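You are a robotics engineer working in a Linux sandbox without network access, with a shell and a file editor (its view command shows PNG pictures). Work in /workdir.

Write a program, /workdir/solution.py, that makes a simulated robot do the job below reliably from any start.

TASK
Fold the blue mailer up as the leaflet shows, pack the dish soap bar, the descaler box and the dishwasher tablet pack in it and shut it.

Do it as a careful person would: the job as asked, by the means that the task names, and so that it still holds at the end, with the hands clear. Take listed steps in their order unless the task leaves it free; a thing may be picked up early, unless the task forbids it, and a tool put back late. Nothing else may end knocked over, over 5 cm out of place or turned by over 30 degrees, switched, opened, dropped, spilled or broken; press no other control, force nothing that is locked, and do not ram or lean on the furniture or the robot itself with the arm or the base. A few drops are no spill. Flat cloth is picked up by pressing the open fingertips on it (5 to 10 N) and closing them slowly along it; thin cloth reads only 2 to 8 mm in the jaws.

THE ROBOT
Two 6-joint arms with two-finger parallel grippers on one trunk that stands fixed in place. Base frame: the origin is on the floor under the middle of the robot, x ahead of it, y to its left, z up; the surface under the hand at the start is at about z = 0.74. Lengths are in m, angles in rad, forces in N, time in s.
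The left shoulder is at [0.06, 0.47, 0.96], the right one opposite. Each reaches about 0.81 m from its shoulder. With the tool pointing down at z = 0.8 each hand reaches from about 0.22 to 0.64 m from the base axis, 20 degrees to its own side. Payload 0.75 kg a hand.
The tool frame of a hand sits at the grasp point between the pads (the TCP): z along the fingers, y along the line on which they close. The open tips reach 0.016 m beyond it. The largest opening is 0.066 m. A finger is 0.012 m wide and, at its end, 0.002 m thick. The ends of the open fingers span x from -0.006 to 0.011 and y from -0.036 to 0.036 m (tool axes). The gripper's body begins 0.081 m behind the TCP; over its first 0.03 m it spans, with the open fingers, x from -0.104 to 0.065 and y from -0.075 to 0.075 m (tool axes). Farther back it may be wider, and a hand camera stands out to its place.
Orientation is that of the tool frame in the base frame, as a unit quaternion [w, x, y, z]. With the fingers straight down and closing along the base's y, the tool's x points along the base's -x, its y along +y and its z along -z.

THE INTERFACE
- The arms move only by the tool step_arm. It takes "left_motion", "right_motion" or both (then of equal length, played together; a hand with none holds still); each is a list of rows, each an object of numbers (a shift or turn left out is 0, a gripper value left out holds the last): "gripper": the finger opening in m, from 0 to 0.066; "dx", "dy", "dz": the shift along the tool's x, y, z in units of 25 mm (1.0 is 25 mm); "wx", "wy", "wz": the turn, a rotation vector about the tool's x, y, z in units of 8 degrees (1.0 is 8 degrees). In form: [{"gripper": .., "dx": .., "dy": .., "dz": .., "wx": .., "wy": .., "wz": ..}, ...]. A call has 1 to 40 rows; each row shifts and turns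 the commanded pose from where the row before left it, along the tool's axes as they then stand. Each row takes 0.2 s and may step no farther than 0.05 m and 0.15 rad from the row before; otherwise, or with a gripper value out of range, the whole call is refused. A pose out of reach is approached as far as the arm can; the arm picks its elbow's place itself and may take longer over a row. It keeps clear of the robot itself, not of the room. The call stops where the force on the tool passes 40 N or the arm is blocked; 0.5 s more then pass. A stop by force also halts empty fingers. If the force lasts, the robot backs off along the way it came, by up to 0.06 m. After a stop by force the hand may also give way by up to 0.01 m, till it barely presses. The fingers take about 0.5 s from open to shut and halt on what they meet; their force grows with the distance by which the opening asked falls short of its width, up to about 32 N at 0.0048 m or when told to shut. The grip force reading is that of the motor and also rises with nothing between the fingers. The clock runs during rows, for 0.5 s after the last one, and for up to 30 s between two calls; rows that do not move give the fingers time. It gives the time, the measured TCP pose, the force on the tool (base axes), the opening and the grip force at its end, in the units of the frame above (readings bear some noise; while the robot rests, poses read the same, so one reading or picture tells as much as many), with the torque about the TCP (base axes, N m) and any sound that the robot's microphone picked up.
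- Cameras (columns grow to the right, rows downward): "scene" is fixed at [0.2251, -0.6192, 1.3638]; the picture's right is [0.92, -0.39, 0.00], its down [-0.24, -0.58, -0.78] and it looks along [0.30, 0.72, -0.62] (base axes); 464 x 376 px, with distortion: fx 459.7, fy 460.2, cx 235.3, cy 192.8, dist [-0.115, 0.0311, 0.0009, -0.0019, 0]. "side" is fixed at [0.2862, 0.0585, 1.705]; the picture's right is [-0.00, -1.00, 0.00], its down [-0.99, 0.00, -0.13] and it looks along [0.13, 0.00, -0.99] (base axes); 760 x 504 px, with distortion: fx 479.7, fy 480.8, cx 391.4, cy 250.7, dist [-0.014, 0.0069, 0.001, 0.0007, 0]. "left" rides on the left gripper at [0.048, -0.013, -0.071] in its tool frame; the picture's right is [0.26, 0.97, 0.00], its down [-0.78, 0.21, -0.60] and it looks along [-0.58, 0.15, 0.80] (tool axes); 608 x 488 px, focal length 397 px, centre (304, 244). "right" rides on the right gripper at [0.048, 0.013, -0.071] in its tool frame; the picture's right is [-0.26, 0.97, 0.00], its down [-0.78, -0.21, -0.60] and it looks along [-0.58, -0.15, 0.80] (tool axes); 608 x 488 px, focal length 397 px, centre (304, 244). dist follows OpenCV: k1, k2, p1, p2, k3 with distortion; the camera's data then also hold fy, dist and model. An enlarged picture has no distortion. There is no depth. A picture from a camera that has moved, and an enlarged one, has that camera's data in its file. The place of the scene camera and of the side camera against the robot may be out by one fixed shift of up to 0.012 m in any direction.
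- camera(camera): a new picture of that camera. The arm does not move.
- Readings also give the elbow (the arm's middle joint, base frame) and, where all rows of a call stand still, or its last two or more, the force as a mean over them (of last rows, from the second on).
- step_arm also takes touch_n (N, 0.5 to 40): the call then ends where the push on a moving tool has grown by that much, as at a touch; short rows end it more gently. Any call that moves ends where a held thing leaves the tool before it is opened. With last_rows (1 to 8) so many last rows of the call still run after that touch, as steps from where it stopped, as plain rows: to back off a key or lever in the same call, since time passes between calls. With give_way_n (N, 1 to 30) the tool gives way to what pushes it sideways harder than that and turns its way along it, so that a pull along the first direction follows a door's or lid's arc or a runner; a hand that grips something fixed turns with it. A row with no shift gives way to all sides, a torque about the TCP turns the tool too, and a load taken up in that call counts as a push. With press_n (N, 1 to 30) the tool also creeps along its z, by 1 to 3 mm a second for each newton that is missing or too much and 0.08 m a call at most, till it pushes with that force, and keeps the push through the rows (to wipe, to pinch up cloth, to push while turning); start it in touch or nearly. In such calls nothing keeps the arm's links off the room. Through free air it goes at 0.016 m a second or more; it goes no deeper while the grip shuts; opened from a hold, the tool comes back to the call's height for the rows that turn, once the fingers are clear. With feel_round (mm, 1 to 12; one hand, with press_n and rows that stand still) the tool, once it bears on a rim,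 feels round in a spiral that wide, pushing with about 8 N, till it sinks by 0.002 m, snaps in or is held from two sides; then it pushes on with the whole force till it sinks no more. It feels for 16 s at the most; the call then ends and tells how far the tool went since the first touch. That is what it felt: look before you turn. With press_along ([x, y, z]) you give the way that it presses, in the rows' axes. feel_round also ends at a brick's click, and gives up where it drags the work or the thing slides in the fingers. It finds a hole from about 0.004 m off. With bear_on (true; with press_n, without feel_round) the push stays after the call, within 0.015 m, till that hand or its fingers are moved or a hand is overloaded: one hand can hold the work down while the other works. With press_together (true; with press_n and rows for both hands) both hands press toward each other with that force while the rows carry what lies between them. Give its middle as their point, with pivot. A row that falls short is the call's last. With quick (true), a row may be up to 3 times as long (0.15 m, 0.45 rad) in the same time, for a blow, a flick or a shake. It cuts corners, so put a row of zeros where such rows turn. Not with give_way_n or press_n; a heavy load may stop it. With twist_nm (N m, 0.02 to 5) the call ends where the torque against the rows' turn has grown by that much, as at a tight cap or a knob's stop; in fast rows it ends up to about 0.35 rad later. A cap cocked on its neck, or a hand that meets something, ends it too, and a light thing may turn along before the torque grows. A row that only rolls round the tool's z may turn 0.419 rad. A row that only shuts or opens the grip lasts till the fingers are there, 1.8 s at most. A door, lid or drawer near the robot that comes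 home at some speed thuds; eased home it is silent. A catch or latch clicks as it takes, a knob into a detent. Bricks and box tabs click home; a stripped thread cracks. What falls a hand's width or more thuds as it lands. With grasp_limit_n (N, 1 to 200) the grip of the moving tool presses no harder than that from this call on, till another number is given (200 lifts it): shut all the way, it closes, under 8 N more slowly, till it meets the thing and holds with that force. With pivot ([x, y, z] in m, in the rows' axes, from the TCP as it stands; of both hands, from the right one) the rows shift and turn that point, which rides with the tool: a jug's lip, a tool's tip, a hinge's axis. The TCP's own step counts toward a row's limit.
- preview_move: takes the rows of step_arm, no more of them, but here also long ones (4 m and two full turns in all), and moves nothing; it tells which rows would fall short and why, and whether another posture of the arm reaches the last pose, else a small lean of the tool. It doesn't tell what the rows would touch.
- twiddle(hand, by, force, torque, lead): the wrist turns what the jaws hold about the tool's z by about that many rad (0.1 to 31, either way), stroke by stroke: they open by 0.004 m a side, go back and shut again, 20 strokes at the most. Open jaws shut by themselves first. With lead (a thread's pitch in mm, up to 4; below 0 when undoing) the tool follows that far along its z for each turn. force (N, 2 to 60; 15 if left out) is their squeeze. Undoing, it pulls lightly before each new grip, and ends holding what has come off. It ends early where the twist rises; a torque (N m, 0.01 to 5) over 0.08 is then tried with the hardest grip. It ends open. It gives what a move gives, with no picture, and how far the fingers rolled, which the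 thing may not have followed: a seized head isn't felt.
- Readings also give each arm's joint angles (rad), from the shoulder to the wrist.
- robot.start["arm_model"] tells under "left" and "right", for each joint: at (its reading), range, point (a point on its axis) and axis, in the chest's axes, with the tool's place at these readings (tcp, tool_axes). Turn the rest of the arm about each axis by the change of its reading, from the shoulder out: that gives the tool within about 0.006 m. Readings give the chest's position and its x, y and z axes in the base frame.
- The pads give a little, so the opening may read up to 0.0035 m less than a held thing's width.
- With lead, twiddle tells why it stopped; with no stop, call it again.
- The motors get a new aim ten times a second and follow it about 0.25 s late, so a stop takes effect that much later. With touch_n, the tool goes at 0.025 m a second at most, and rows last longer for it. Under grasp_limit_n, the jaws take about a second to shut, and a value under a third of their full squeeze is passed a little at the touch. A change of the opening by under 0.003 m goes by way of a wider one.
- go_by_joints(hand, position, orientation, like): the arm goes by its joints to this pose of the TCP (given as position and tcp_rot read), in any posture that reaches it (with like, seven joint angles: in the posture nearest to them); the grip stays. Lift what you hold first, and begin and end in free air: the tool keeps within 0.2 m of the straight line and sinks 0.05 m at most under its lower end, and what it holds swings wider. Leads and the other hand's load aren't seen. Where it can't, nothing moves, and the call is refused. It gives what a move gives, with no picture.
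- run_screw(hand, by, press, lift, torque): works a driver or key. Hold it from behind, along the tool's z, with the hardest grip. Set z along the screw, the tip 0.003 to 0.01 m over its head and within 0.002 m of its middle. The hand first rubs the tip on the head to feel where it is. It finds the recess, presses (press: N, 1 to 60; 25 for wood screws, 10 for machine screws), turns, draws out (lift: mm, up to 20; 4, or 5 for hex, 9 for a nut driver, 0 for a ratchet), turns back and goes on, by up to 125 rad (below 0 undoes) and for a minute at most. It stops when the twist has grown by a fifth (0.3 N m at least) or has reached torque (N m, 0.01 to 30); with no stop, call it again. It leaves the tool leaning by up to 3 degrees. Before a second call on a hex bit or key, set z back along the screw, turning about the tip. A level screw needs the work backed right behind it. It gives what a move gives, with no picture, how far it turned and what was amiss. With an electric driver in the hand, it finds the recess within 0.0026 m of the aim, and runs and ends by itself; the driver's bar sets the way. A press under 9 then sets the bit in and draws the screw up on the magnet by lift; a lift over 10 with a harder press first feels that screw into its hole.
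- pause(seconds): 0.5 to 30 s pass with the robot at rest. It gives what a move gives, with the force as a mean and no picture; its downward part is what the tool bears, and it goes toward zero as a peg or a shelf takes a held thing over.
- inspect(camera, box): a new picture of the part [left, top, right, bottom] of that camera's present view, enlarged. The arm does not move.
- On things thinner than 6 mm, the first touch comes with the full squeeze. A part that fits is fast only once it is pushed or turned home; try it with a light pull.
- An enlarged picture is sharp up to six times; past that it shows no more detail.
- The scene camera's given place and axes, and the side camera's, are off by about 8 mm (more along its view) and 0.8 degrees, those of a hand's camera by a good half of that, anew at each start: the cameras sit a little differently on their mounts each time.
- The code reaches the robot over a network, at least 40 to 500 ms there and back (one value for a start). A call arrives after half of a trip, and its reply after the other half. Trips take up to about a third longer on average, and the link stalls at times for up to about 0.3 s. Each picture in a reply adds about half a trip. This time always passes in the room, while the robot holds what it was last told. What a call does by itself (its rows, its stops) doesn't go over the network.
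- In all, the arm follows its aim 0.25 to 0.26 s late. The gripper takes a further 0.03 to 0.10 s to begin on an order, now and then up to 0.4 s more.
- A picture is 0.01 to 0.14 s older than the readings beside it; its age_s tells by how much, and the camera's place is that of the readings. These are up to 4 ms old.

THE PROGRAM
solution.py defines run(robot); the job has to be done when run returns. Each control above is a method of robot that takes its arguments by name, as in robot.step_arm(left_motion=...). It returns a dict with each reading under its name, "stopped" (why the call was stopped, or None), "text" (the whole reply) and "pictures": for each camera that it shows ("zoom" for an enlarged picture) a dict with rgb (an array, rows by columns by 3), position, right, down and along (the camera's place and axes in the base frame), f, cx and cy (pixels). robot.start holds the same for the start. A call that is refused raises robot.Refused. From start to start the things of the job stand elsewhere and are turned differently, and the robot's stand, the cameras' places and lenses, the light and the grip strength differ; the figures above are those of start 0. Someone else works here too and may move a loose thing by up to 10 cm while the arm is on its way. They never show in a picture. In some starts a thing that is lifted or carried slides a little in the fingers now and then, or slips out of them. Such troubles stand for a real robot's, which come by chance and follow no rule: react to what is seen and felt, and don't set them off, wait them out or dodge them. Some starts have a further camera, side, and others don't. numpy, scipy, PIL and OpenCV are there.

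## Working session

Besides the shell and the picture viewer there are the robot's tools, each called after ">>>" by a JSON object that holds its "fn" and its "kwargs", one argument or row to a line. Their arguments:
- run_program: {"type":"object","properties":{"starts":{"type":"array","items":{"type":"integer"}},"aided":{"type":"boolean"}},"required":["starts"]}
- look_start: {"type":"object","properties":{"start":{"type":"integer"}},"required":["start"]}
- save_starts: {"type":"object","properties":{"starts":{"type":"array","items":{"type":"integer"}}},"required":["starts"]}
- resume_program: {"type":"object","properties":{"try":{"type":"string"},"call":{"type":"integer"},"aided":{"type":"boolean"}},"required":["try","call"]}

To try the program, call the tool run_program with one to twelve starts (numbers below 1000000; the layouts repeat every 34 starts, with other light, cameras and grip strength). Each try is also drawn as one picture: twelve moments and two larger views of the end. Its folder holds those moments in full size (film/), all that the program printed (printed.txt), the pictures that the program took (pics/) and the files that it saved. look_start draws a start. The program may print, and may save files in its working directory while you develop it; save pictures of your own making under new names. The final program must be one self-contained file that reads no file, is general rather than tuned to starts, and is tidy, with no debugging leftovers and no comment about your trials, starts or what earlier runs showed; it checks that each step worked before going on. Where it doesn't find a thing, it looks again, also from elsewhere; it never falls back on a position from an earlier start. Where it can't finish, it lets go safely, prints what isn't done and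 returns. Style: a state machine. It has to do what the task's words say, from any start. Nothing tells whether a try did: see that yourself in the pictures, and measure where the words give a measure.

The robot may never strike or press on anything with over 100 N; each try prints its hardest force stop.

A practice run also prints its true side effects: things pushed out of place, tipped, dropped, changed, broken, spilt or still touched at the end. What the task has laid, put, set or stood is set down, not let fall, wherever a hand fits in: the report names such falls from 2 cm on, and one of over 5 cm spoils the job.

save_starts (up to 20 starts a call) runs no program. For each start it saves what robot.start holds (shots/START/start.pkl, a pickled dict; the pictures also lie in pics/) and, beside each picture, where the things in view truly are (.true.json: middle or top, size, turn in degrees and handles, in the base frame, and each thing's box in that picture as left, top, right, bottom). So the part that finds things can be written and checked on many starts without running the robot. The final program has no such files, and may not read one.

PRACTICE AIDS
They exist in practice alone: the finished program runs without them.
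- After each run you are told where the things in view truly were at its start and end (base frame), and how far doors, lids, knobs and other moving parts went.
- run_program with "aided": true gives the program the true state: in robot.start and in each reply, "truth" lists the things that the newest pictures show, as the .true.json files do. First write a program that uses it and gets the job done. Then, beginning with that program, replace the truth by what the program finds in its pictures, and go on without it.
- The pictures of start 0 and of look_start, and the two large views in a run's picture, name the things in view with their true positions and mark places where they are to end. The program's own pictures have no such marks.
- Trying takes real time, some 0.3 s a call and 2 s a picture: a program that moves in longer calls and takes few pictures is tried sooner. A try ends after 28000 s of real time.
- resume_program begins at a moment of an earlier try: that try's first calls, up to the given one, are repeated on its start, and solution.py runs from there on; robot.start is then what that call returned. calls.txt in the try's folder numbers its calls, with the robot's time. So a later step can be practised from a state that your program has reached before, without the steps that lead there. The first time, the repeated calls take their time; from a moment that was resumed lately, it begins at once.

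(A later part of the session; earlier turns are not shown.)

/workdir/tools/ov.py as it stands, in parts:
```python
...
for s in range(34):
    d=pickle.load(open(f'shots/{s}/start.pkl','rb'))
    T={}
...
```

View /workdir/tmp/ov0.png

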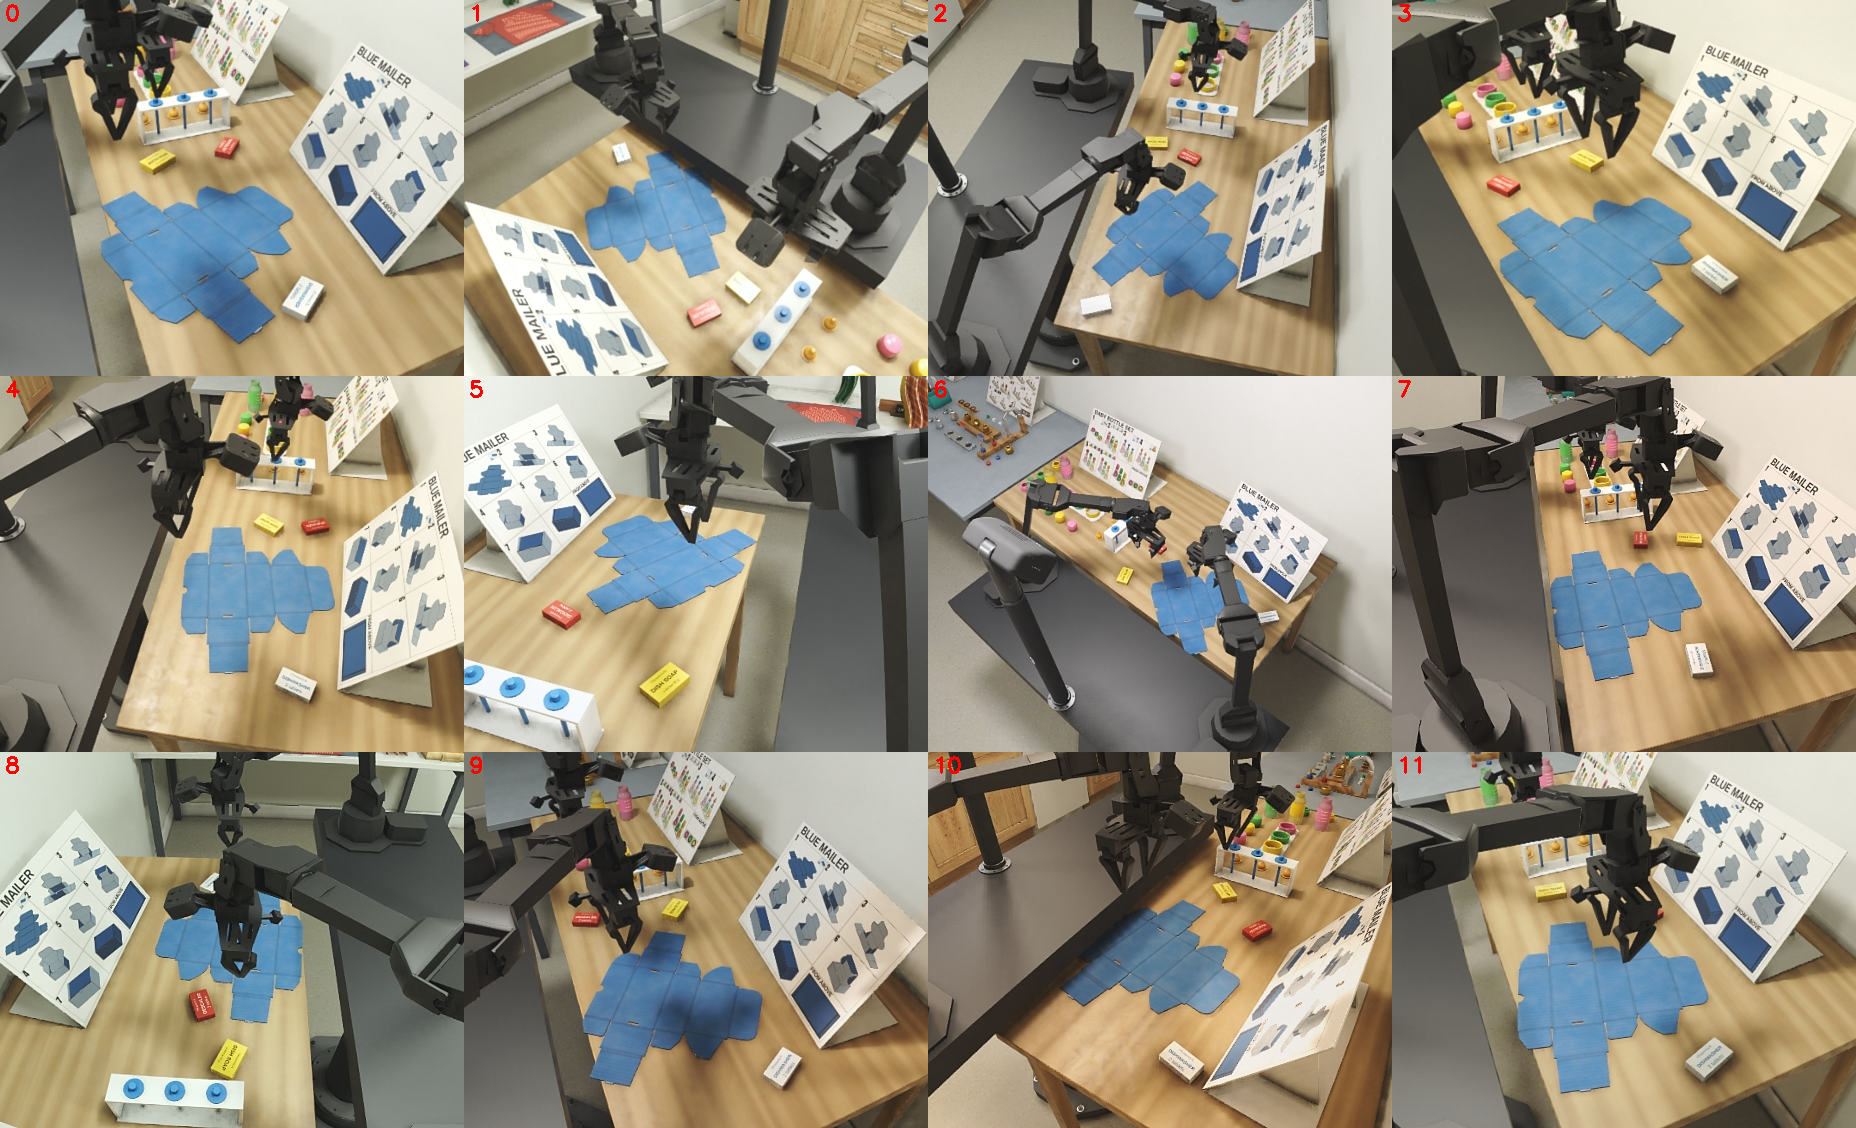

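```bash
cd /workdir; cat > solution.py <<'E'
import numpy as np, json
def run(robot):
    print(json.dumps(robot.start.get("truth")))
    for box in ([285,40,464,280],[330,55,420,145],[380,90,464,190],[290,100,380,190],[370,160,450,235],[310,150,400,260],[95,180,300,350],[95,180,200,270],[170,260,280,350],[180,180,300,280]):
        r=robot.inspect(camera="scene",box=box)
    r=robot.inspect(camera="side",box=[305,0,565,135])
    r=robot.inspect(camera="side",box=[325,155,555,365])
    print(r["text"]); print({k:v for k,v in r["pictures"]["zoom"].items() if k!="rgb"}, r["pictures"]["zoom"]["rgb"].shape)
    print([m for m in dir(robot) if not m.startswith("_")])
E
```

```text
(no output)
```

>>> {"fn": "run_program", "kwargs": {
  "starts": [0],
  "aided": true
}}

```text
start 0: the program ran to its end; ended at 1 s after 12 calls; force stops 0; side effects: none; picture: runs/003_start0/film.png
truly, at the start (base frame, m): blue mailer middle [0.348, -0.039, 0.741], turned -71.0 degrees; dish soap bar middle [0.389, 0.256, 0.749], turned -152.0 degrees; blue mailer inside top [0.352, -0.038, 0.743], turned -71.0 degrees; descaler box middle [0.56, 0.254, 0.748], turned -131.0 degrees; dishwasher tablet pack middle [0.512, -0.218, 0.748], turned -144.0 degrees; blue mailer left back ear middle [0.386, 0.08, 0.741], turned to 0.0 degrees (shut 90.0, open 0.0); vent tube middle [0.422, 0.375, 0.8], turned -90.0 degrees; blue mailer left inner wall middle [0.287, 0.134, 0.741], turned to -0.0 degrees (shut 90.0, open 0.0); blue mailer left lid wing middle [0.459, 0.1, 0.741], turned to 0.0 degrees (shut 90.0, open 0.0); blue mailer left wall top middle [0.298, 0.102, 0.741], turned to -0.0 degrees (shut 90.0, open 0.0); blue mailer left outer wall middle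 [0.31, 0.069, 0.741], turned to -0.0 degrees (shut 90.0, open 0.0); vent tube middle [0.492, 0.375, 0.8], turned -90.0 degrees; blue mailer back wall middle [0.421, -0.014, 0.741], turned to -0.0 degrees (shut 90.0, open 0.0); blue mailer lid middle [0.492, 0.011, 0.741], turned to -0.0 degrees (shut 90.0, open 0.0); blue mailer left front ear middle [0.244, 0.03, 0.741], turned to -0.0 degrees (shut 90.0, open 0.0); blue mailer front wall middle [0.275, -0.065, 0.741], turned to 0.0 degrees (shut 90.0, open 0.0)
truly, at the end (base frame, m): blue mailer middle [0.348, -0.039, 0.741], turned -71.0 degrees; dish soap bar middle [0.389, 0.256, 0.749], turned -152.0 degrees; blue mailer inside top [0.352, -0.038, 0.743], turned -71.0 degrees; descaler box middle [0.56, 0.254, 0.748], turned -131.0 degrees; dishwasher tablet pack middle [0.512, -0.218, 0.748], turned -144.0 degrees; blue mailer left back ear middle [0.386, 0.08, 0.741], turned to 0.0 degrees (shut 90.0, open 0.0); vent tube middle [0.422, 0.375, 0.8], turned -90.0 degrees; blue mailer left inner wall middle [0.287, 0.134, 0.741], turned to -0.0 degrees (shut 90.0, open 0.0); blue mailer left lid wing middle [0.459, 0.1, 0.741], turned to 0.0 degrees (shut 90.0, open 0.0); blue mailer left wall top middle [0.298, 0.102, 0.741], turned to -0.0 degrees (shut 90.0, open 0.0); blue mailer left outer wall middle [0.31, 0.069, 0.741], turned to -0.0 degrees (shut 90.0, open 0.0); vent tube middle [0.492, 0.375, 0.8], turned -90.0 degrees; blue mailer back wall middle [0.421, -0.014, 0.741], turned to -0.0 degrees (shut 90.0, open 0.0); blue mailer lid middle [0.492, 0.011, 0.741], turned to -0.0 degrees (shut 90.0, open 0.0); blue mailer left front ear middle [0.244, 0.03, 0.741], turned to -0.0 degrees (shut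 90.0, open 0.0); blue mailer front wall middle [0.275, -0.065, 0.741], turned to 0.0 degrees (shut 90.0, open 0.0)
truly, parts that move: blue mailer left back ear turns from 90 (shut) to 0 (open) degrees: 0 at the start, 0 to 0 on the way, 0 at the end; blue mailer left inner wall turns from 90 (shut) to 0 (open) degrees: -0 at the start, -0 to -0 on the way, -0 at the end; blue mailer left lid wing turns from 90 (shut) to 0 (open) degrees: 0 at the start, 0 to 0 on the way, 0 at the end; blue mailer left wall top turns from 90 (shut) to 0 (open) degrees: -0 at the start, -0 to -0 on the way, -0 at the end; blue mailer left outer wall turns from 90 (shut) to 0 (open) degrees: -0 at the start, -0 to -0 on the way, -0 at the end; blue mailer back wall turns from 90 (shut) to 0 (open) degrees: -0 at the start, -0 to -0 on the way, -0 at the end; blue mailer lid turns from 90 (shut) to 0 (open) degrees: -0 at the start, -0 to -0 on the way, -0 at the end; blue mailer left front ear turns from 90 (shut) to 0 (open) degrees: -0 at the start, -0 to -0 on the way, -0 at the end
": [0.074, 0.042, 0.017], "yaw": -144.0, "tilt": 0, "foot_top_z": [0.74, 0.757]}, {"name": "blue mailer left back ear", "centre": [0.386, 0.08, 0.741], "handles": [[0.378, 0.091, 0.741]], "moves": "turns", "axis": [0.94, 0.33, 0.0], "pivot": [0.395, 0.062, 0.741], "now": 0.0, "shut_open": [90.0, 0.0]}, {"name": "vent tube", "centre": [0.422, 0.375, 0.8], "size": [0.035, 0.035, 0.1], "yaw": -90.0, "tilt": 0, "foot_top_z": [0.75, 0.85]}, {"name": "blue mailer left inner wall", "centre": [0.287, 0.134, 0.741], "handles": [[0.279, 0.156, 0.741]], "moves": "turns", "axis": [0.94, 0.33, 0.0], "pivot": [0.297, 0.105, 0.741], "now": -0.0, "shut_open": [90.0, 0.0]}, {"name": "blue mailer left lid wing", "centre":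 [0.459, 0.1, 0.741], "handles": [[0.459, 0.125, 0.741]], "moves": "turns", "axis": [0.94, 0.33, 0.0], "pivot": [0.466, 0.079, 0.741], "now": 0.0, "shut_open": [90.0, 0.0]}, {"name": "blue mailer left wall top", "centre": [0.298, 0.102, 0.741], "moves": "turns", "axis": [0.94, 0.33, 0.0], "pivot": [0.299, 0.099, 0.741], "now": -0.0, "shut_open": [90.0, 0.0]}, {"name": "blue mailer left outer wall", "centre": [0.31, 0.069, 0.741], "moves": "turns", "axis": [0.94, 0.33, 0.0], "pivot": [0.32, 0.039, 0.741], "now": -0.0, "shut_open": [90.0, 0.0]}, {"name": "vent tube", "centre": [0.492, 0.375, 0.8], "size": [0.035, 0.035, 0.1], "yaw": -90.0, "tilt": 0, "foot_top_z": [0.75, 0.85]}, {"name": "blue mailer back wall", "centre": [0.421, -0.014, 0.741], "moves": "turns", "axis": [0.33, -0.94, 0.0], "pivot": [0.391, -0.024, 0.741], "now": -0.0, "shut_open": [90.0, 0.0]}, {"name": "blue mailer lid", "centre": [0.492, 0.011, 0.741], "moves": "turns", "axis": [0.33, -0.94, 0.0], "pivot": [0.45, -0.003, 0.741], "now": -0.0, "shut_open": [90.0, 0.0]}, {"name": "blue mailer left front ear", "centre": [0.244, 0.03, 0.741], "handles": [[0.243, 0.044, 0.741]], "moves": "turns", "axis": [0.94, 0.33, 0.0], "pivot": [0.248, 0.01, 0.741], "now": -0.0, "shut_open": [90.0, 0.0]}, {"name": "blue mailer front wall", "centre": [0.275, -0.065, 0.741], "moves": "turns", "axis": [-0.33, 0.94, 0.0], "pivot": [0.305, -0.054, 0.741], "now": 0.0, "shut_open": [90.0, 0.0]}]
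2.40 times; it has an f, cx and cy of its own
{'position': array([0.2862, 0.0585, 1.705 ]), 'right': array([-3.e-04, -1.e+00,  0.e+00]), 'down': array([-9.917e-01,  3.000e-04, -1.283e-01]), 'along': array([ 0.1283,  0.    , -0.9917]), 'f': 1153.3, 'cx': 262.9, 'cy': 230.1, 'age_s': 0.062} (505, 760, 3)
['Refused', 'start']
```

```bash
cd /workdir; ls -R runs/003_start0; cat runs/003_start0/calls.txt; python3 - <<'E'
import cv2,glob,numpy as np
fs=sorted(glob.glob('runs/003_start0/pics/*zoom*.png'))
for f in fs: print(f,cv2.imread(f).shape)
def mont(fs,out,W=2,sz=(700,600)):
    t=[]
    for f in fs:
        im=cv2.imread(f); s=min(sz[0]/im.shape[1],sz[1]/im.shape[0]); im=cv2.resize(im,None,fx=s,fy=s,interpolation=cv2.INTER_CUBIC)
        c=np.zeros((sz[1],sz[0],3),np.uint8); c[:im.shape[0],:im.shape[1]]=im; t.append(c)
    while len(t)%W: t.append(t[0]*0)
    cv2.imwrite(out,np.vstack([np.hstack(t[i:i+W]) for i in range(0,len(t),W)]))
mont(fs[1:6]+[fs[10]],'tmp/a.png',3,(600,550))
mont(fs[6:10],'tmp/b.png',2,(700,560))
E
```

```text
runs/003_start0:
calls.txt
film
film.png
pics
printed.txt
solution.py

runs/003_start0/film:
00_0s.png
01_0s.png
02_0s.png
03_0s.png
04_0s.png
05_0s.png
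06_1s.png
07_1s.png
08_1s.png
09_1s.png
10_1s.png
11_1s.png

runs/003_start0/pics:
000_left.json
000_left.png
000_right.json
000_right.png
000_scene.json
000_scene.png
000_side.json
000_side.png
001_zoom.json
001_zoom.png
002_zoom.json
002_zoom.png
003_zoom.json
003_zoom.png
004_zoom.json
004_zoom.png
005_zoom.json
005_zoom.png
006_zoom.json
006_zoom.png
007_zoom.json
007_zoom.png
008_zoom.json
008_zoom.png
009_zoom.json
009_zoom.png
010_zoom.json
010_zoom.png
011_zoom.json
011_zoom.png
012_zoom.json
012_zoom.png
1 0.1 s inspect
2 0.2 s inspect
3 0.3 s inspect
4 0.5 s inspect
5 0.6 s inspect
6 0.7 s inspect
7 0.8 s inspect
8 0.9 s inspect
9 1.0 s inspect
10 1.1 s inspect
11 1.2 s inspect
12 1.4 s inspect
runs/003_start0/pics/001_zoom.png (380, 464, 3)
runs/003_start0/pics/002_zoom.png (380, 464, 3)
runs/003_start0/pics/003_zoom.png (380, 464, 3)
runs/003_start0/pics/004_zoom.png (380, 464, 3)
runs/003_start0/pics/005_zoom.png (380, 464, 3)
runs/003_start0/pics/006_zoom.png (380, 464, 3)
runs/003_start0/pics/007_zoom.png (380, 464, 3)
runs/003_start0/pics/008_zoom.png (380, 464, 3)
runs/003_start0/pics/009_zoom.png (380, 464, 3)
runs/003_start0/pics/010_zoom.png (380, 464, 3)
runs/003_start0/pics/011_zoom.png (505, 760, 3)
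runs/003_start0/pics/012_zoom.png (505, 760, 3)
```

View /workdir/tmp/a.png

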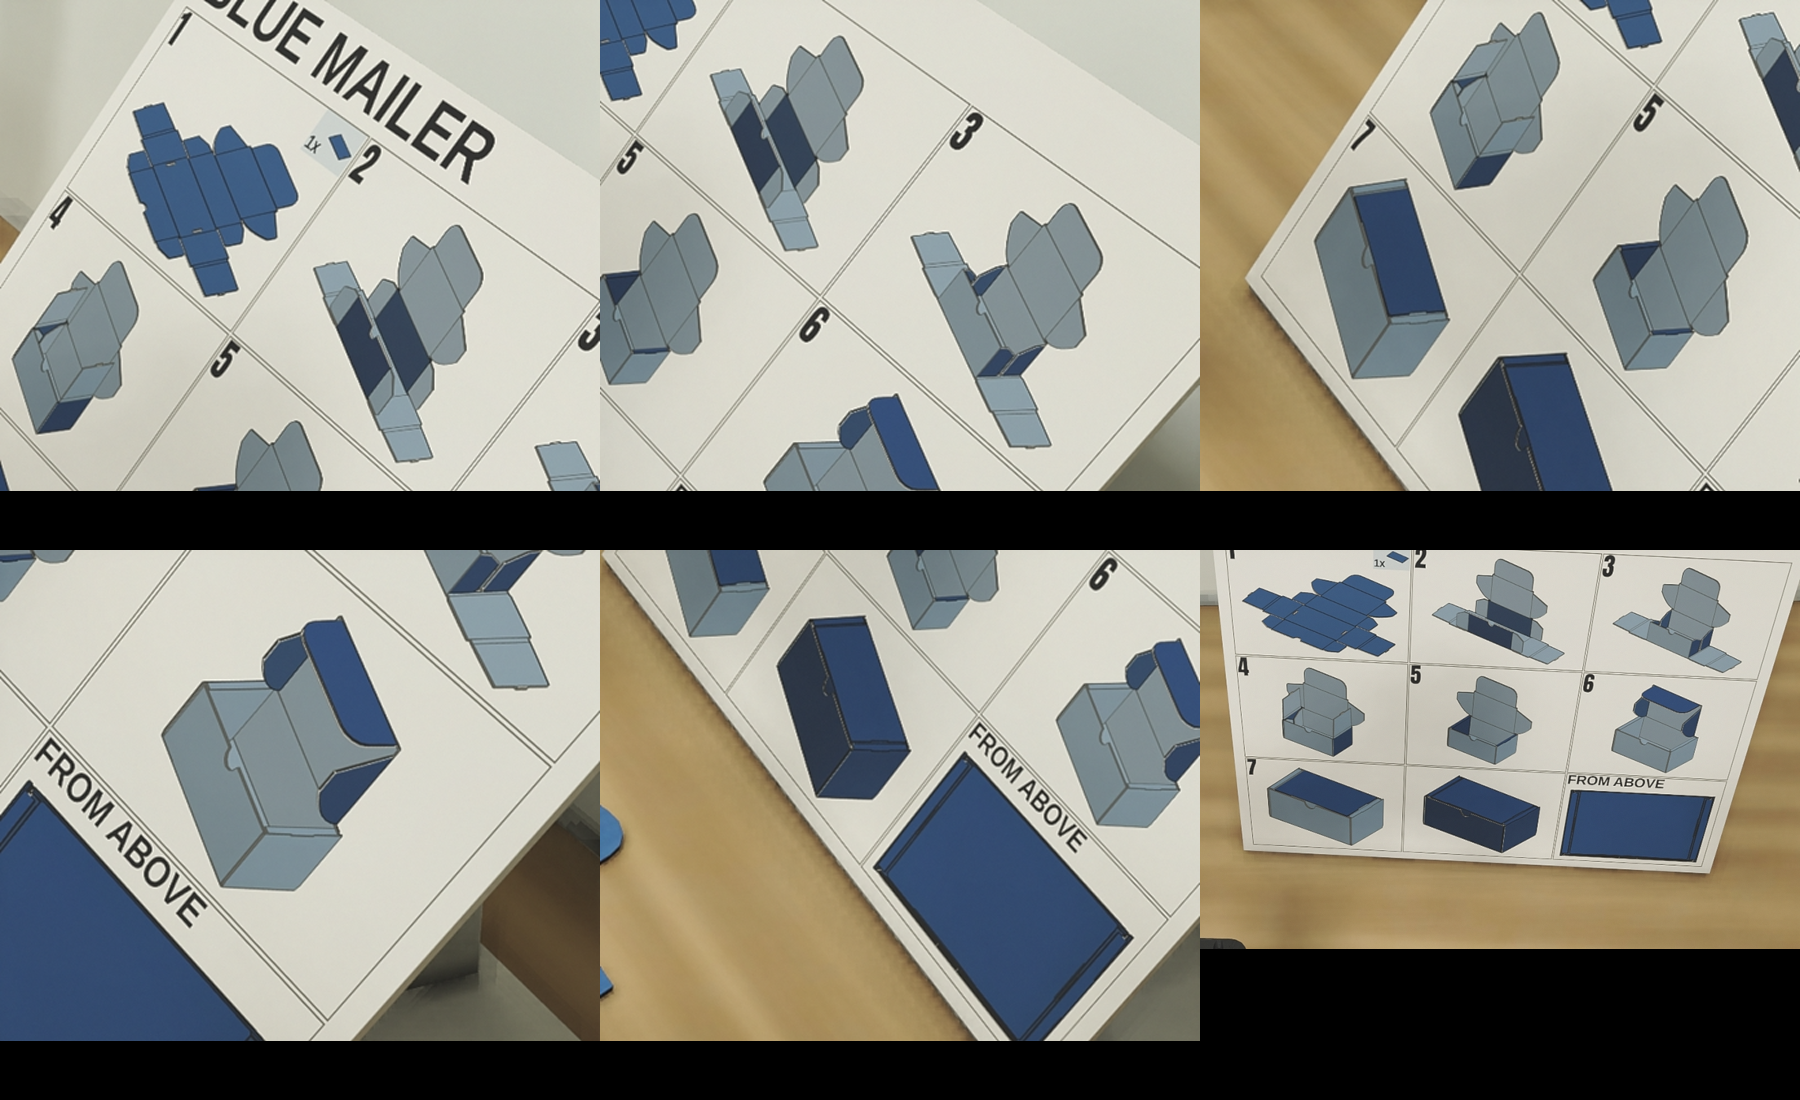

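View /workdir/tmp/b.png

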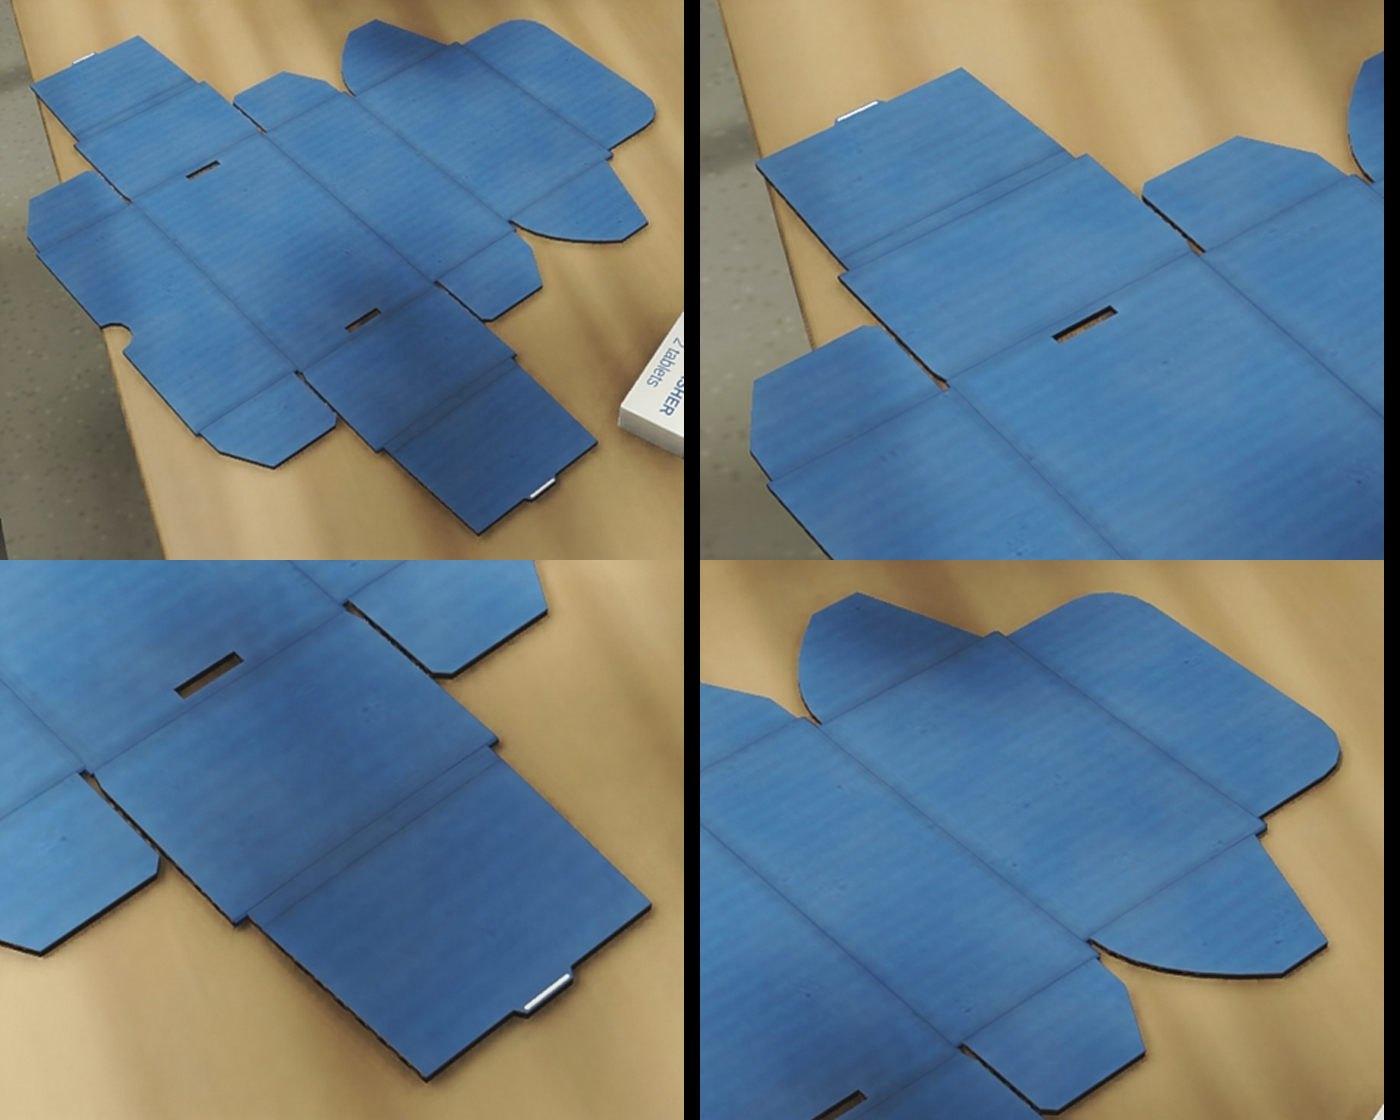

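```bash
cd /workdir; which gcc g++ cc; python3 --version; python3 - <<'E'
import pickle, json, glob, numpy as np, cv2
names=set()
for f in glob.glob('shots/*/pics/*.true.json'):
    for t in json.load(open(f))['things']: names.add(t['name'])
print(names)
ims=[]
for s in range(34):
    d=pickle.load(open(f'shots/{s}/start.pkl','rb'))
    c=d['pictures']['side']
    # rectify onto table plane
    ys=np.arange(0.62,-0.62,-0.004); xs=np.arange(0.95,0.1,-0.004)
    Y,X=np.meshgrid(ys,xs); P=np.stack([X,Y,0*X+0.742],-1)-c['position']
    z=P@c['along']; u=P@c['right']/z*c['f']+c['cx']; v=P@c['down']/z*c['f']+c['cy']
    im=cv2.remap(c['rgb'],u.astype('f4'),v.astype('f4'),cv2.INTER_LINEAR)
    for x in (0.2,0.3): cv2.line(im,(0,int((0.95-x)/0.004)),(20,int((0.95-x)/0.004)),(255,0,0))
    cv2.line(im,(155,190),(155,212),(255,0,0))
    cv2.putText(im,str(s),(5,20),0,0.7,(255,0,0),2); ims.append(im)
    if s<6: print(c['position'],c['along'],c['rgb'].shape,c['f'])
ims+=[ims[0]*0]*2
cv2.imwrite('tmp/a.png',np.vstack([np.hstack(ims[r*6:r*6+6]) for r in range(6)])[:,:,::-1])
E
```

```text
Python 3.13.15
{'blue mailer left front ear', 'descaler box', 'blue mailer left outer wall', 'blue mailer left back ear', 'blue mailer back wall', 'blue mailer', 'dishwasher tablet pack', 'blue mailer left wall top', 'blue mailer right back ear', 'blue mailer right front ear', 'dish soap bar', 'blue mailer tuck flap', 'blue mailer left inner wall', 'blue mailer right lid wing', 'bottle teat', 'mailer leaflet', 'blue mailer inside', 'blue mailer front wall', 'blue mailer left lid wing', 'blue mailer right wall top', 'blue mailer right inner wall', 'blue mailer right outer wall', 'vent tube', 'blue mailer lid'}
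[0.2862 0.0585 1.705 ] [ 0.1283  0.     -0.9917] (504, 760, 3) 479.7
[-0.0575  0.3835  1.9824] [ 0.2684 -0.2405 -0.9328] (504, 760, 3) 681.5
[0.1994 0.1816 1.7497] [ 0.12   -0.1664 -0.9787] (504, 760, 3) 363.2
[ 0.2506 -0.0124  1.7094] [ 0.2108 -0.1188 -0.9703] (504, 760, 3) 566.5
[ 0.044  -0.0373  2.0152] [ 0.2866  0.0112 -0.958 ] (504, 760, 3) 681.5
[ 0.2639 -0.0705  1.7627] [ 0.1465 -0.0343 -0.9886] (504, 760, 3) 461.0which: no gcc in (/usr/local/sbin:/usr/local/bin:/usr/sbin:/usr/bin:/sbin:/bin)
which: no g++ in (/usr/local/sbin:/usr/local/bin:/usr/sbin:/usr/bin:/sbin:/bin)
which: no cc in (/usr/local/sbin:/usr/local/bin:/usr/sbin:/usr/bin:/sbin:/bin)
```

View /workdir/tmp/a.png

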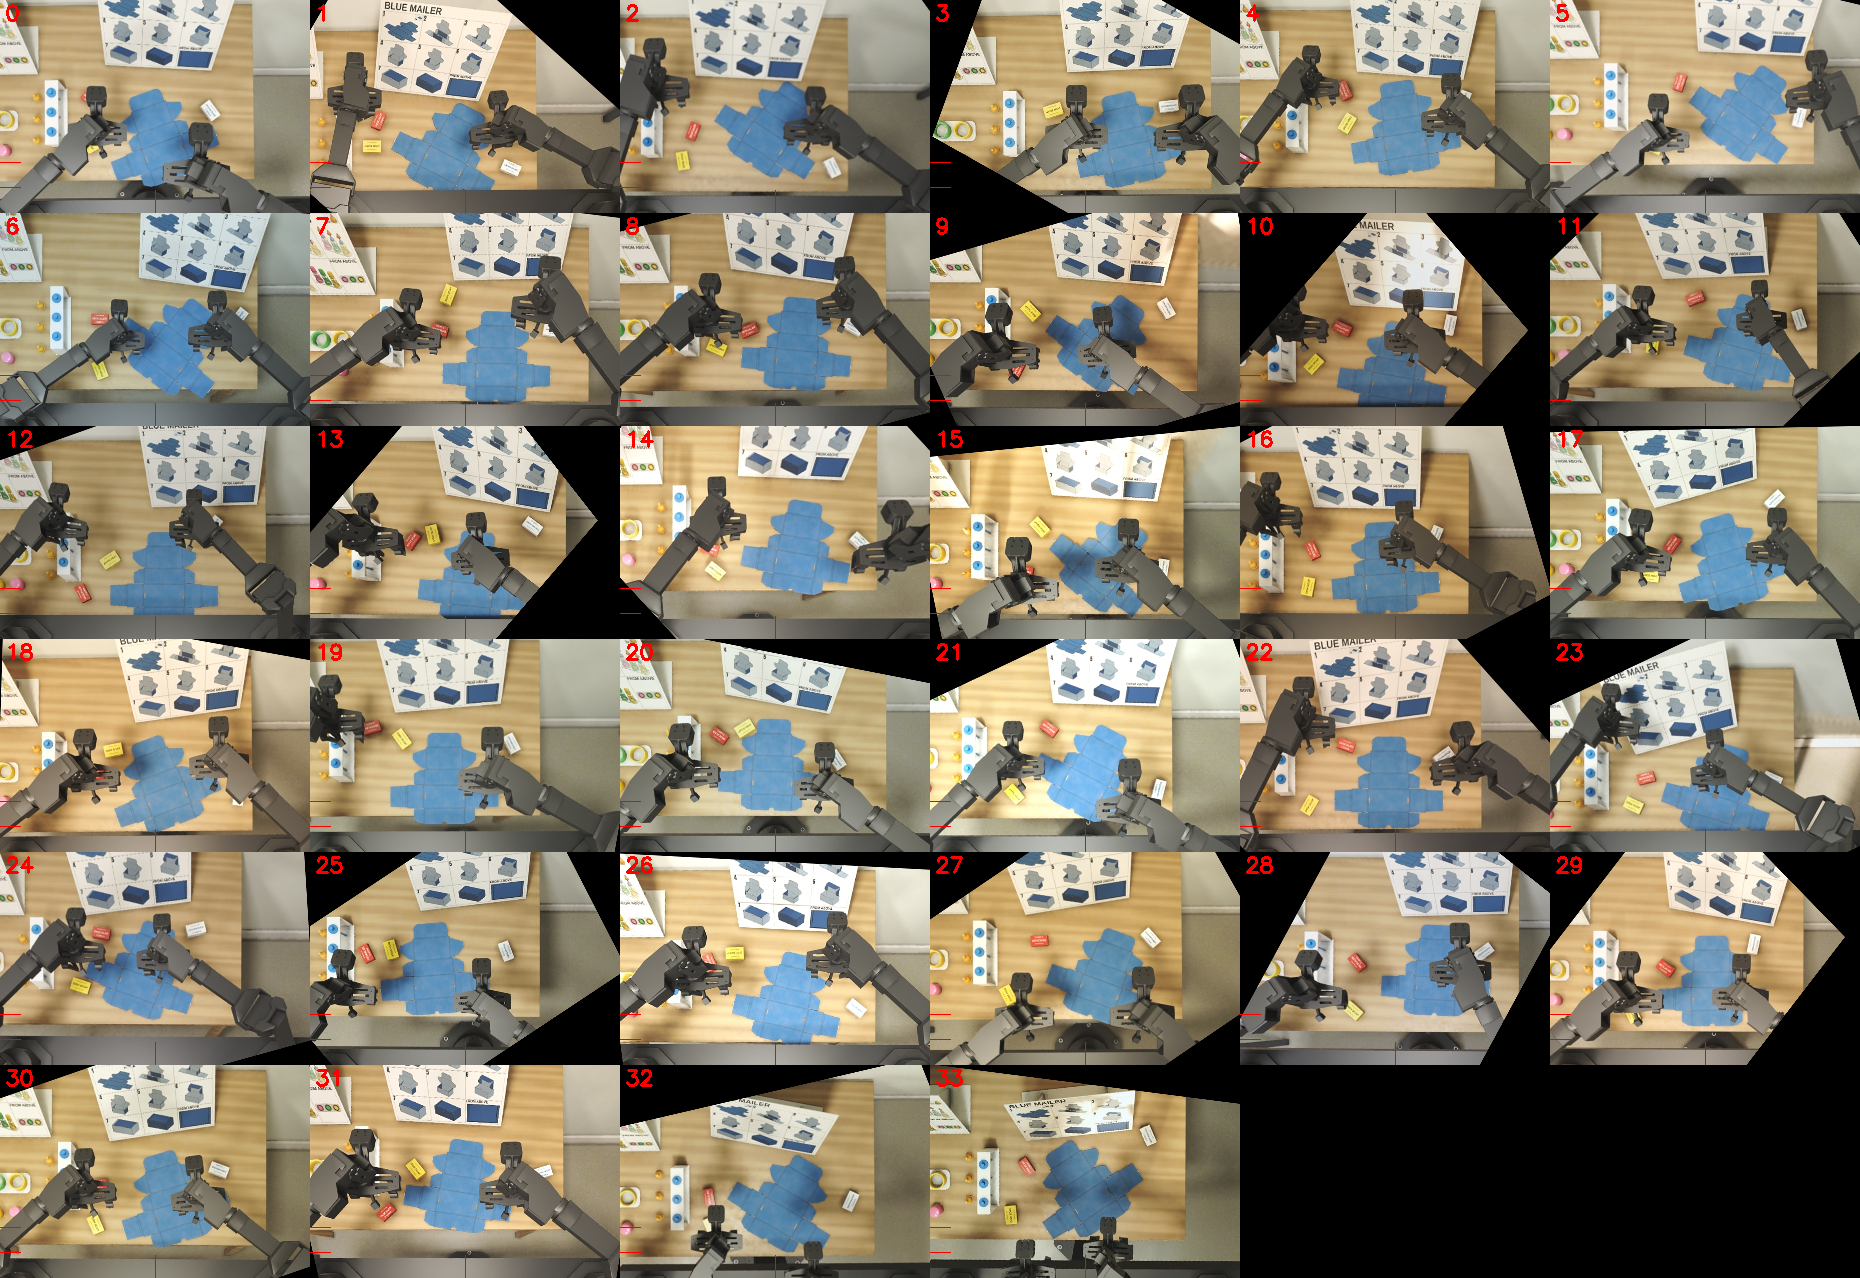

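```bash
cd /workdir; mkdir -p dev; cat > tools/mont.py <<'E'
import cv2,glob,numpy as np,sys
def mont(fs,out,W=2,sz=(700,600),labels=None):
    t=[]
    for i,f in enumerate(fs):
        im=cv2.imread(f) if isinstance(f,str) else f
        s=min(sz[0]/im.shape[1],sz[1]/im.shape[0]); im=cv2.resize(im,None,fx=s,fy=s,interpolation=cv2.INTER_AREA if s<1 else cv2.INTER_CUBIC)
        c=np.zeros((sz[1],sz[0],3),np.uint8); c[:im.shape[0],:im.shape[1]]=im[:sz[1],:sz[0]]
        lab=labels[i] if labels else (f.split('/')[-1][:-4] if isinstance(f,str) else '')
        cv2.putText(c,lab,(4,16),0,0.5,(0,0,0),3); cv2.putText(c,lab,(4,16),0,0.5,(0,255,255),1); t.append(c)
    while len(t)%W: t.append(t[0]*0)
    cv2.imwrite(out,np.vstack([np.hstack(t[i:i+W]) for i in range(0,len(t),W)]))
if __name__=='__main__':
    W=int(sys.argv[1]); w=int(sys.argv[2]); fs=sys.argv[3:]
    mont(fs,'/workdir/tmp/a.png',W,(w,int(w*0.81)))
E
cat > solution.py <<'E'
import numpy as np, json, time
def run(robot):
    Z={"dx":0}
    def show(r,h="left"):
        print(round(r["time"],2), r[h+"_position"], r[h+"_tcp_rot"], r[h+"_force"], r[h+"_opening"], list(r.get("pictures",{})), r["stopped"])
    t=time.time()
    r=robot.step_arm(left_motion=[Z]); print(r["text"]); print(list(r)); print([t["name"] for t in r["truth"]]); show(r)
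    for i in range(3): show(robot.step_arm(left_motion=[Z]))
    for i in range(4): show(robot.step_arm(left_motion=[{"dz":0.08}]))
    for i in range(4): show(robot.step_arm(left_motion=[{"dz":-0.08}]))
    for i in range(4): show(robot.step_arm(left_motion=[{"dx":0.08}]))
    for i in range(4): show(robot.step_arm(left_motion=[{"dx":-0.08}]))
    for i in range(4): show(robot.step_arm(left_motion=[{"dy":0.08}]))
    for i in range(4): show(robot.step_arm(left_motion=[{"dy":-0.08}]))
    for i in range(2): show(robot.step_arm(left_motion=[{"dz":1}]*3))
    for i in range(2): show(robot.step_arm(left_motion=[{"dz":-1}]*3))
    print(time.time()-t)
    r=robot.preview_move(left_motion=[{"dx":-10},{"dy":-20}]); print(r["text"], list(r))
    r=robot.pause(seconds=1); print(r["text"])
E
```

```text
(no output)
```

>>> {"fn": "run_program", "kwargs": {
  "starts": [22],
  "aided": true
}}

```text
start 22: the program ran to its end; ended at 28 s after 34 calls; force stops 0; side effects: none; picture: runs/004_start22/film.png
truly, at the start (base frame, m): blue mailer middle [0.305, 0.025, 0.741], turned -91.0 degrees; dish soap bar middle [0.287, 0.337, 0.749], turned -31.0 degrees; blue mailer inside top [0.309, 0.025, 0.743], turned -91.0 degrees; descaler box middle [0.521, 0.192, 0.748], turned -110.0 degrees; dishwasher tablet pack middle [0.476, -0.189, 0.748], turned -54.0 degrees; vent tube middle [0.442, 0.425, 0.8], turned -90.0 degrees; vent tube middle [0.372, 0.425, 0.8], turned -90.0 degrees; vent tube middle [0.512, 0.425, 0.8], turned -90.0 degrees; blue mailer right wall top middle [0.303, -0.125, 0.741], turned to -0.0 degrees (shut 90.0, open 0.0); blue mailer right outer wall middle [0.304, -0.09, 0.741], turned to -0.0 degrees (shut 90.0,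 open 0.0); blue mailer right back ear middle [0.379, -0.075, 0.741], turned to 0.0 degrees (shut 90.0, open 0.0); blue mailer right inner wall middle [0.303, -0.159, 0.741], turned to -0.0 degrees (shut 90.0, open 0.0); blue mailer right front ear middle [0.229, -0.074, 0.741], turned to -0.0 degrees (shut 90.0, open 0.0); blue mailer right lid wing middle [0.456, -0.071, 0.741], turned to 0.0 degrees (shut 90.0, open 0.0); blue mailer back wall middle [0.382, 0.024, 0.741], turned to -0.0 degrees (shut 90.0, open 0.0); blue mailer front wall middle [0.228, 0.026, 0.741], turned to 0.0 degrees (shut 90.0, open 0.0)
truly, at the end (base frame, m): blue mailer middle [0.305, 0.025, 0.741], turned -91.0 degrees; dish soap bar middle [0.287, 0.337, 0.749], turned -31.0 degrees; blue mailer inside top [0.309, 0.025, 0.743], turned -91.0 degrees; descaler box middle [0.521, 0.192, 0.748], turned -110.0 degrees; dishwasher tablet pack middle [0.476, -0.189, 0.748], turned -54.0 degrees; vent tube middle [0.442, 0.425, 0.8], turned -90.0 degrees; vent tube middle [0.372, 0.425, 0.8], turned -90.0 degrees; vent tube middle [0.512, 0.425, 0.8], turned -90.0 degrees; blue mailer right outer wall middle [0.304, -0.09, 0.741], turned to -0.0 degrees (shut 90.0, open 0.0); blue mailer right wall top middle [0.303, -0.125, 0.741], turned to -0.0 degrees (shut 90.0, open 0.0); blue mailer right back ear middle [0.379, -0.075, 0.741], turned to 0.0 degrees (shut 90.0, open 0.0); blue mailer right inner wall middle [0.303, -0.159, 0.741], turned to -0.0 degrees (shut 90.0, open 0.0); blue mailer right front ear middle [0.229, -0.074, 0.741], turned to -0.0 degrees (shut 90.0, open 0.0); blue mailer right lid wing middle [0.456, -0.071, 0.741], turned to 0.0 degrees (shut 90.0, open 0.0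); blue mailer back wall middle [0.382, 0.024, 0.741], turned to -0.0 degrees (shut 90.0, open 0.0); blue mailer front wall middle [0.228, 0.026, 0.741], turned to 0.0 degrees (shut 90.0, open 0.0)
truly, parts that move: blue mailer right wall top turns from 90 (shut) to 0 (open) degrees: -0 at the start, -0 to -0 on the way, -0 at the end; blue mailer right outer wall turns from 90 (shut) to 0 (open) degrees: -0 at the start, -0 to -0 on the way, -0 at the end; blue mailer right back ear turns from 90 (shut) to 0 (open) degrees: 0 at the start, 0 to 0 on the way, 0 at the end; blue mailer right inner wall turns from 90 (shut) to 0 (open) degrees: -0 at the start, -0 to -0 on the way, -0 at the end; blue mailer right front ear turns from 90 (shut) to 0 (open) degrees: -0 at the start, -0 to -0 on the way, -0 at the end; blue mailer right lid wing turns from 90 (shut) to 0 (open) degrees: 0 at the start, 0 to 0 on the way, 0 at the end; blue mailer back wall turns from 90 (shut) to 0 (open) degrees: -0 at the start, -0 to -0 on the way, -0 at the end; blue mailer front wall turns from 90 (shut) to 0 (open) degrees: 0 at the start, 0 to 0 on the way, 0 at the end
] [5.0, -2.3, 1.6] 0.0662 [] None
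12.9 [0.4323, 0.2908, 1.0062] [-0.013, 0.001, 1.0, 0.006] [2.0, 0.6, -0.5] 0.0662 [] None
13.7 [0.4322, 0.2908, 1.0063] [-0.014, 0.001, 1.0, 0.006] [-2.1, 1.3, -1.7] 0.0662 [] None
14.5 [0.4335, 0.2901, 1.0089] [-0.011, 0.001, 1.0, 0.004] [-2.6, 1.8, -2.1] 0.0662 [] None
15.2 [0.4358, 0.2892, 1.0115] [-0.009, 0.001, 1.0, 0.004] [-3.4, 1.3, -0.3] 0.0662 [] None
16.0 [0.4359, 0.2892, 1.0115] [-0.009, 0.001, 1.0, 0.004] [-1.0, 0.4, -0.8] 0.0662 [] None
16.7 [0.4371, 0.2907, 1.0114] [-0.008, 0.001, 1.0, 0.004] [0.3, -0.3, 0.5] 0.0662 [] None
17.5 [0.4377, 0.2919, 1.0113] [-0.008, 0.001, 1.0, 0.002] [2.1, -0.3, 0.9] 0.0662 [] None
18.2 [0.4376, 0.2936, 1.01] [-0.01, 0.001, 1.0, 0.003] [2.2, -1.7, 0.8] 0.0662 [] None
19.0 [0.4375, 0.2942, 1.0094] [-0.01, 0.001, 1.0, 0.003] [0.6, -0.6, -0.1] 0.0662 [] None
19.8 [0.4375, 0.2941, 1.0094] [-0.01, 0.001, 1.0, 0.003] [-0.3, 0.7, -0.7] 0.0662 [] None
20.5 [0.4373, 0.2933, 1.0094] [-0.01, 0.001, 1.0, 0.003] [-1.9, 2.4, -1.5] 0.0662 [] None
21.3 [0.4363, 0.2914, 1.0096] [-0.01, 0.001, 1.0, 0.003] [-2.3, 0.7, -2.2] 0.0662 [] None
22.4 [0.4391, 0.2902, 0.9411] [-0.004, 0.001, 1.0, 0.001] [0.5, 0.9, 1.3] 0.0662 [] None
23.6 [0.4392, 0.2901, 0.8665] [-0.004, 0.001, 1.0, 0.001] [1.3, -0.9, 0.6] 0.0662 [] None
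24.8 [0.4358, 0.2916, 0.9268] [-0.018, 0.001, 1.0, 0.008] [0.1, 0.6, -2.3] 0.0662 [] None
25.9 [0.4376, 0.2908, 1.0016] [-0.018, 0.001, 1.0, 0.008] [-0.8, -0.5, -0.9] 0.0662 [] None
23.87883496284485
left hand would fall short: row 1, 2 (row 1: the arm is stretched; short by 0.11 m and 0.0 rad; no clear posture reaches the last pose from here) ['stopped', 'text', 'left hand would fall short', 'truth', 'pictures']
time: 27.5
left_position: [0.4376, 0.2902, 1.0028]
left_tcp_rot: [-0.017, 0.001, 1.0, 0.007]
left_force: [0.1, 0.1, -1.5]
left_mean force: [-0.16, 0.44, -1.89]
left_moment: [0.01, -0.05, -0.03]
left_opening: 0.0662
left_gripper_force: 0.0
left_joint angles: [0.443, 0.236, 0.0, 1.454, 0.002, 1.492, 0.44]
left_elbow: [0.1755, 0.4157, 1.238]
right_position: [0.3365, -0.1048, 0.9883]
right_tcp_rot: [-0.007, -0.002, 1.0, -0.007]
right_force: [-0.2, 0.2, 0.2]
right_mean force: [-0.07, 0.2, -0.09]
right_moment: [-0.01, 0.0, -0.02]
right_opening: 0.0659
right_gripper_force: 0.1
right_joint angles: [0.922, 0.37, 0.0, 1.302, 0.003, 1.491, 0.916]
right_elbow: [0.1587, -0.3398, 1.2185]
chest position: [-0.0001, 0.0002, 0.9601]
chest axes: [[1.0, 0.0, 0.0], [0.0, 1.0, 0.0], [0.0, 0.0, 1.0]]
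```

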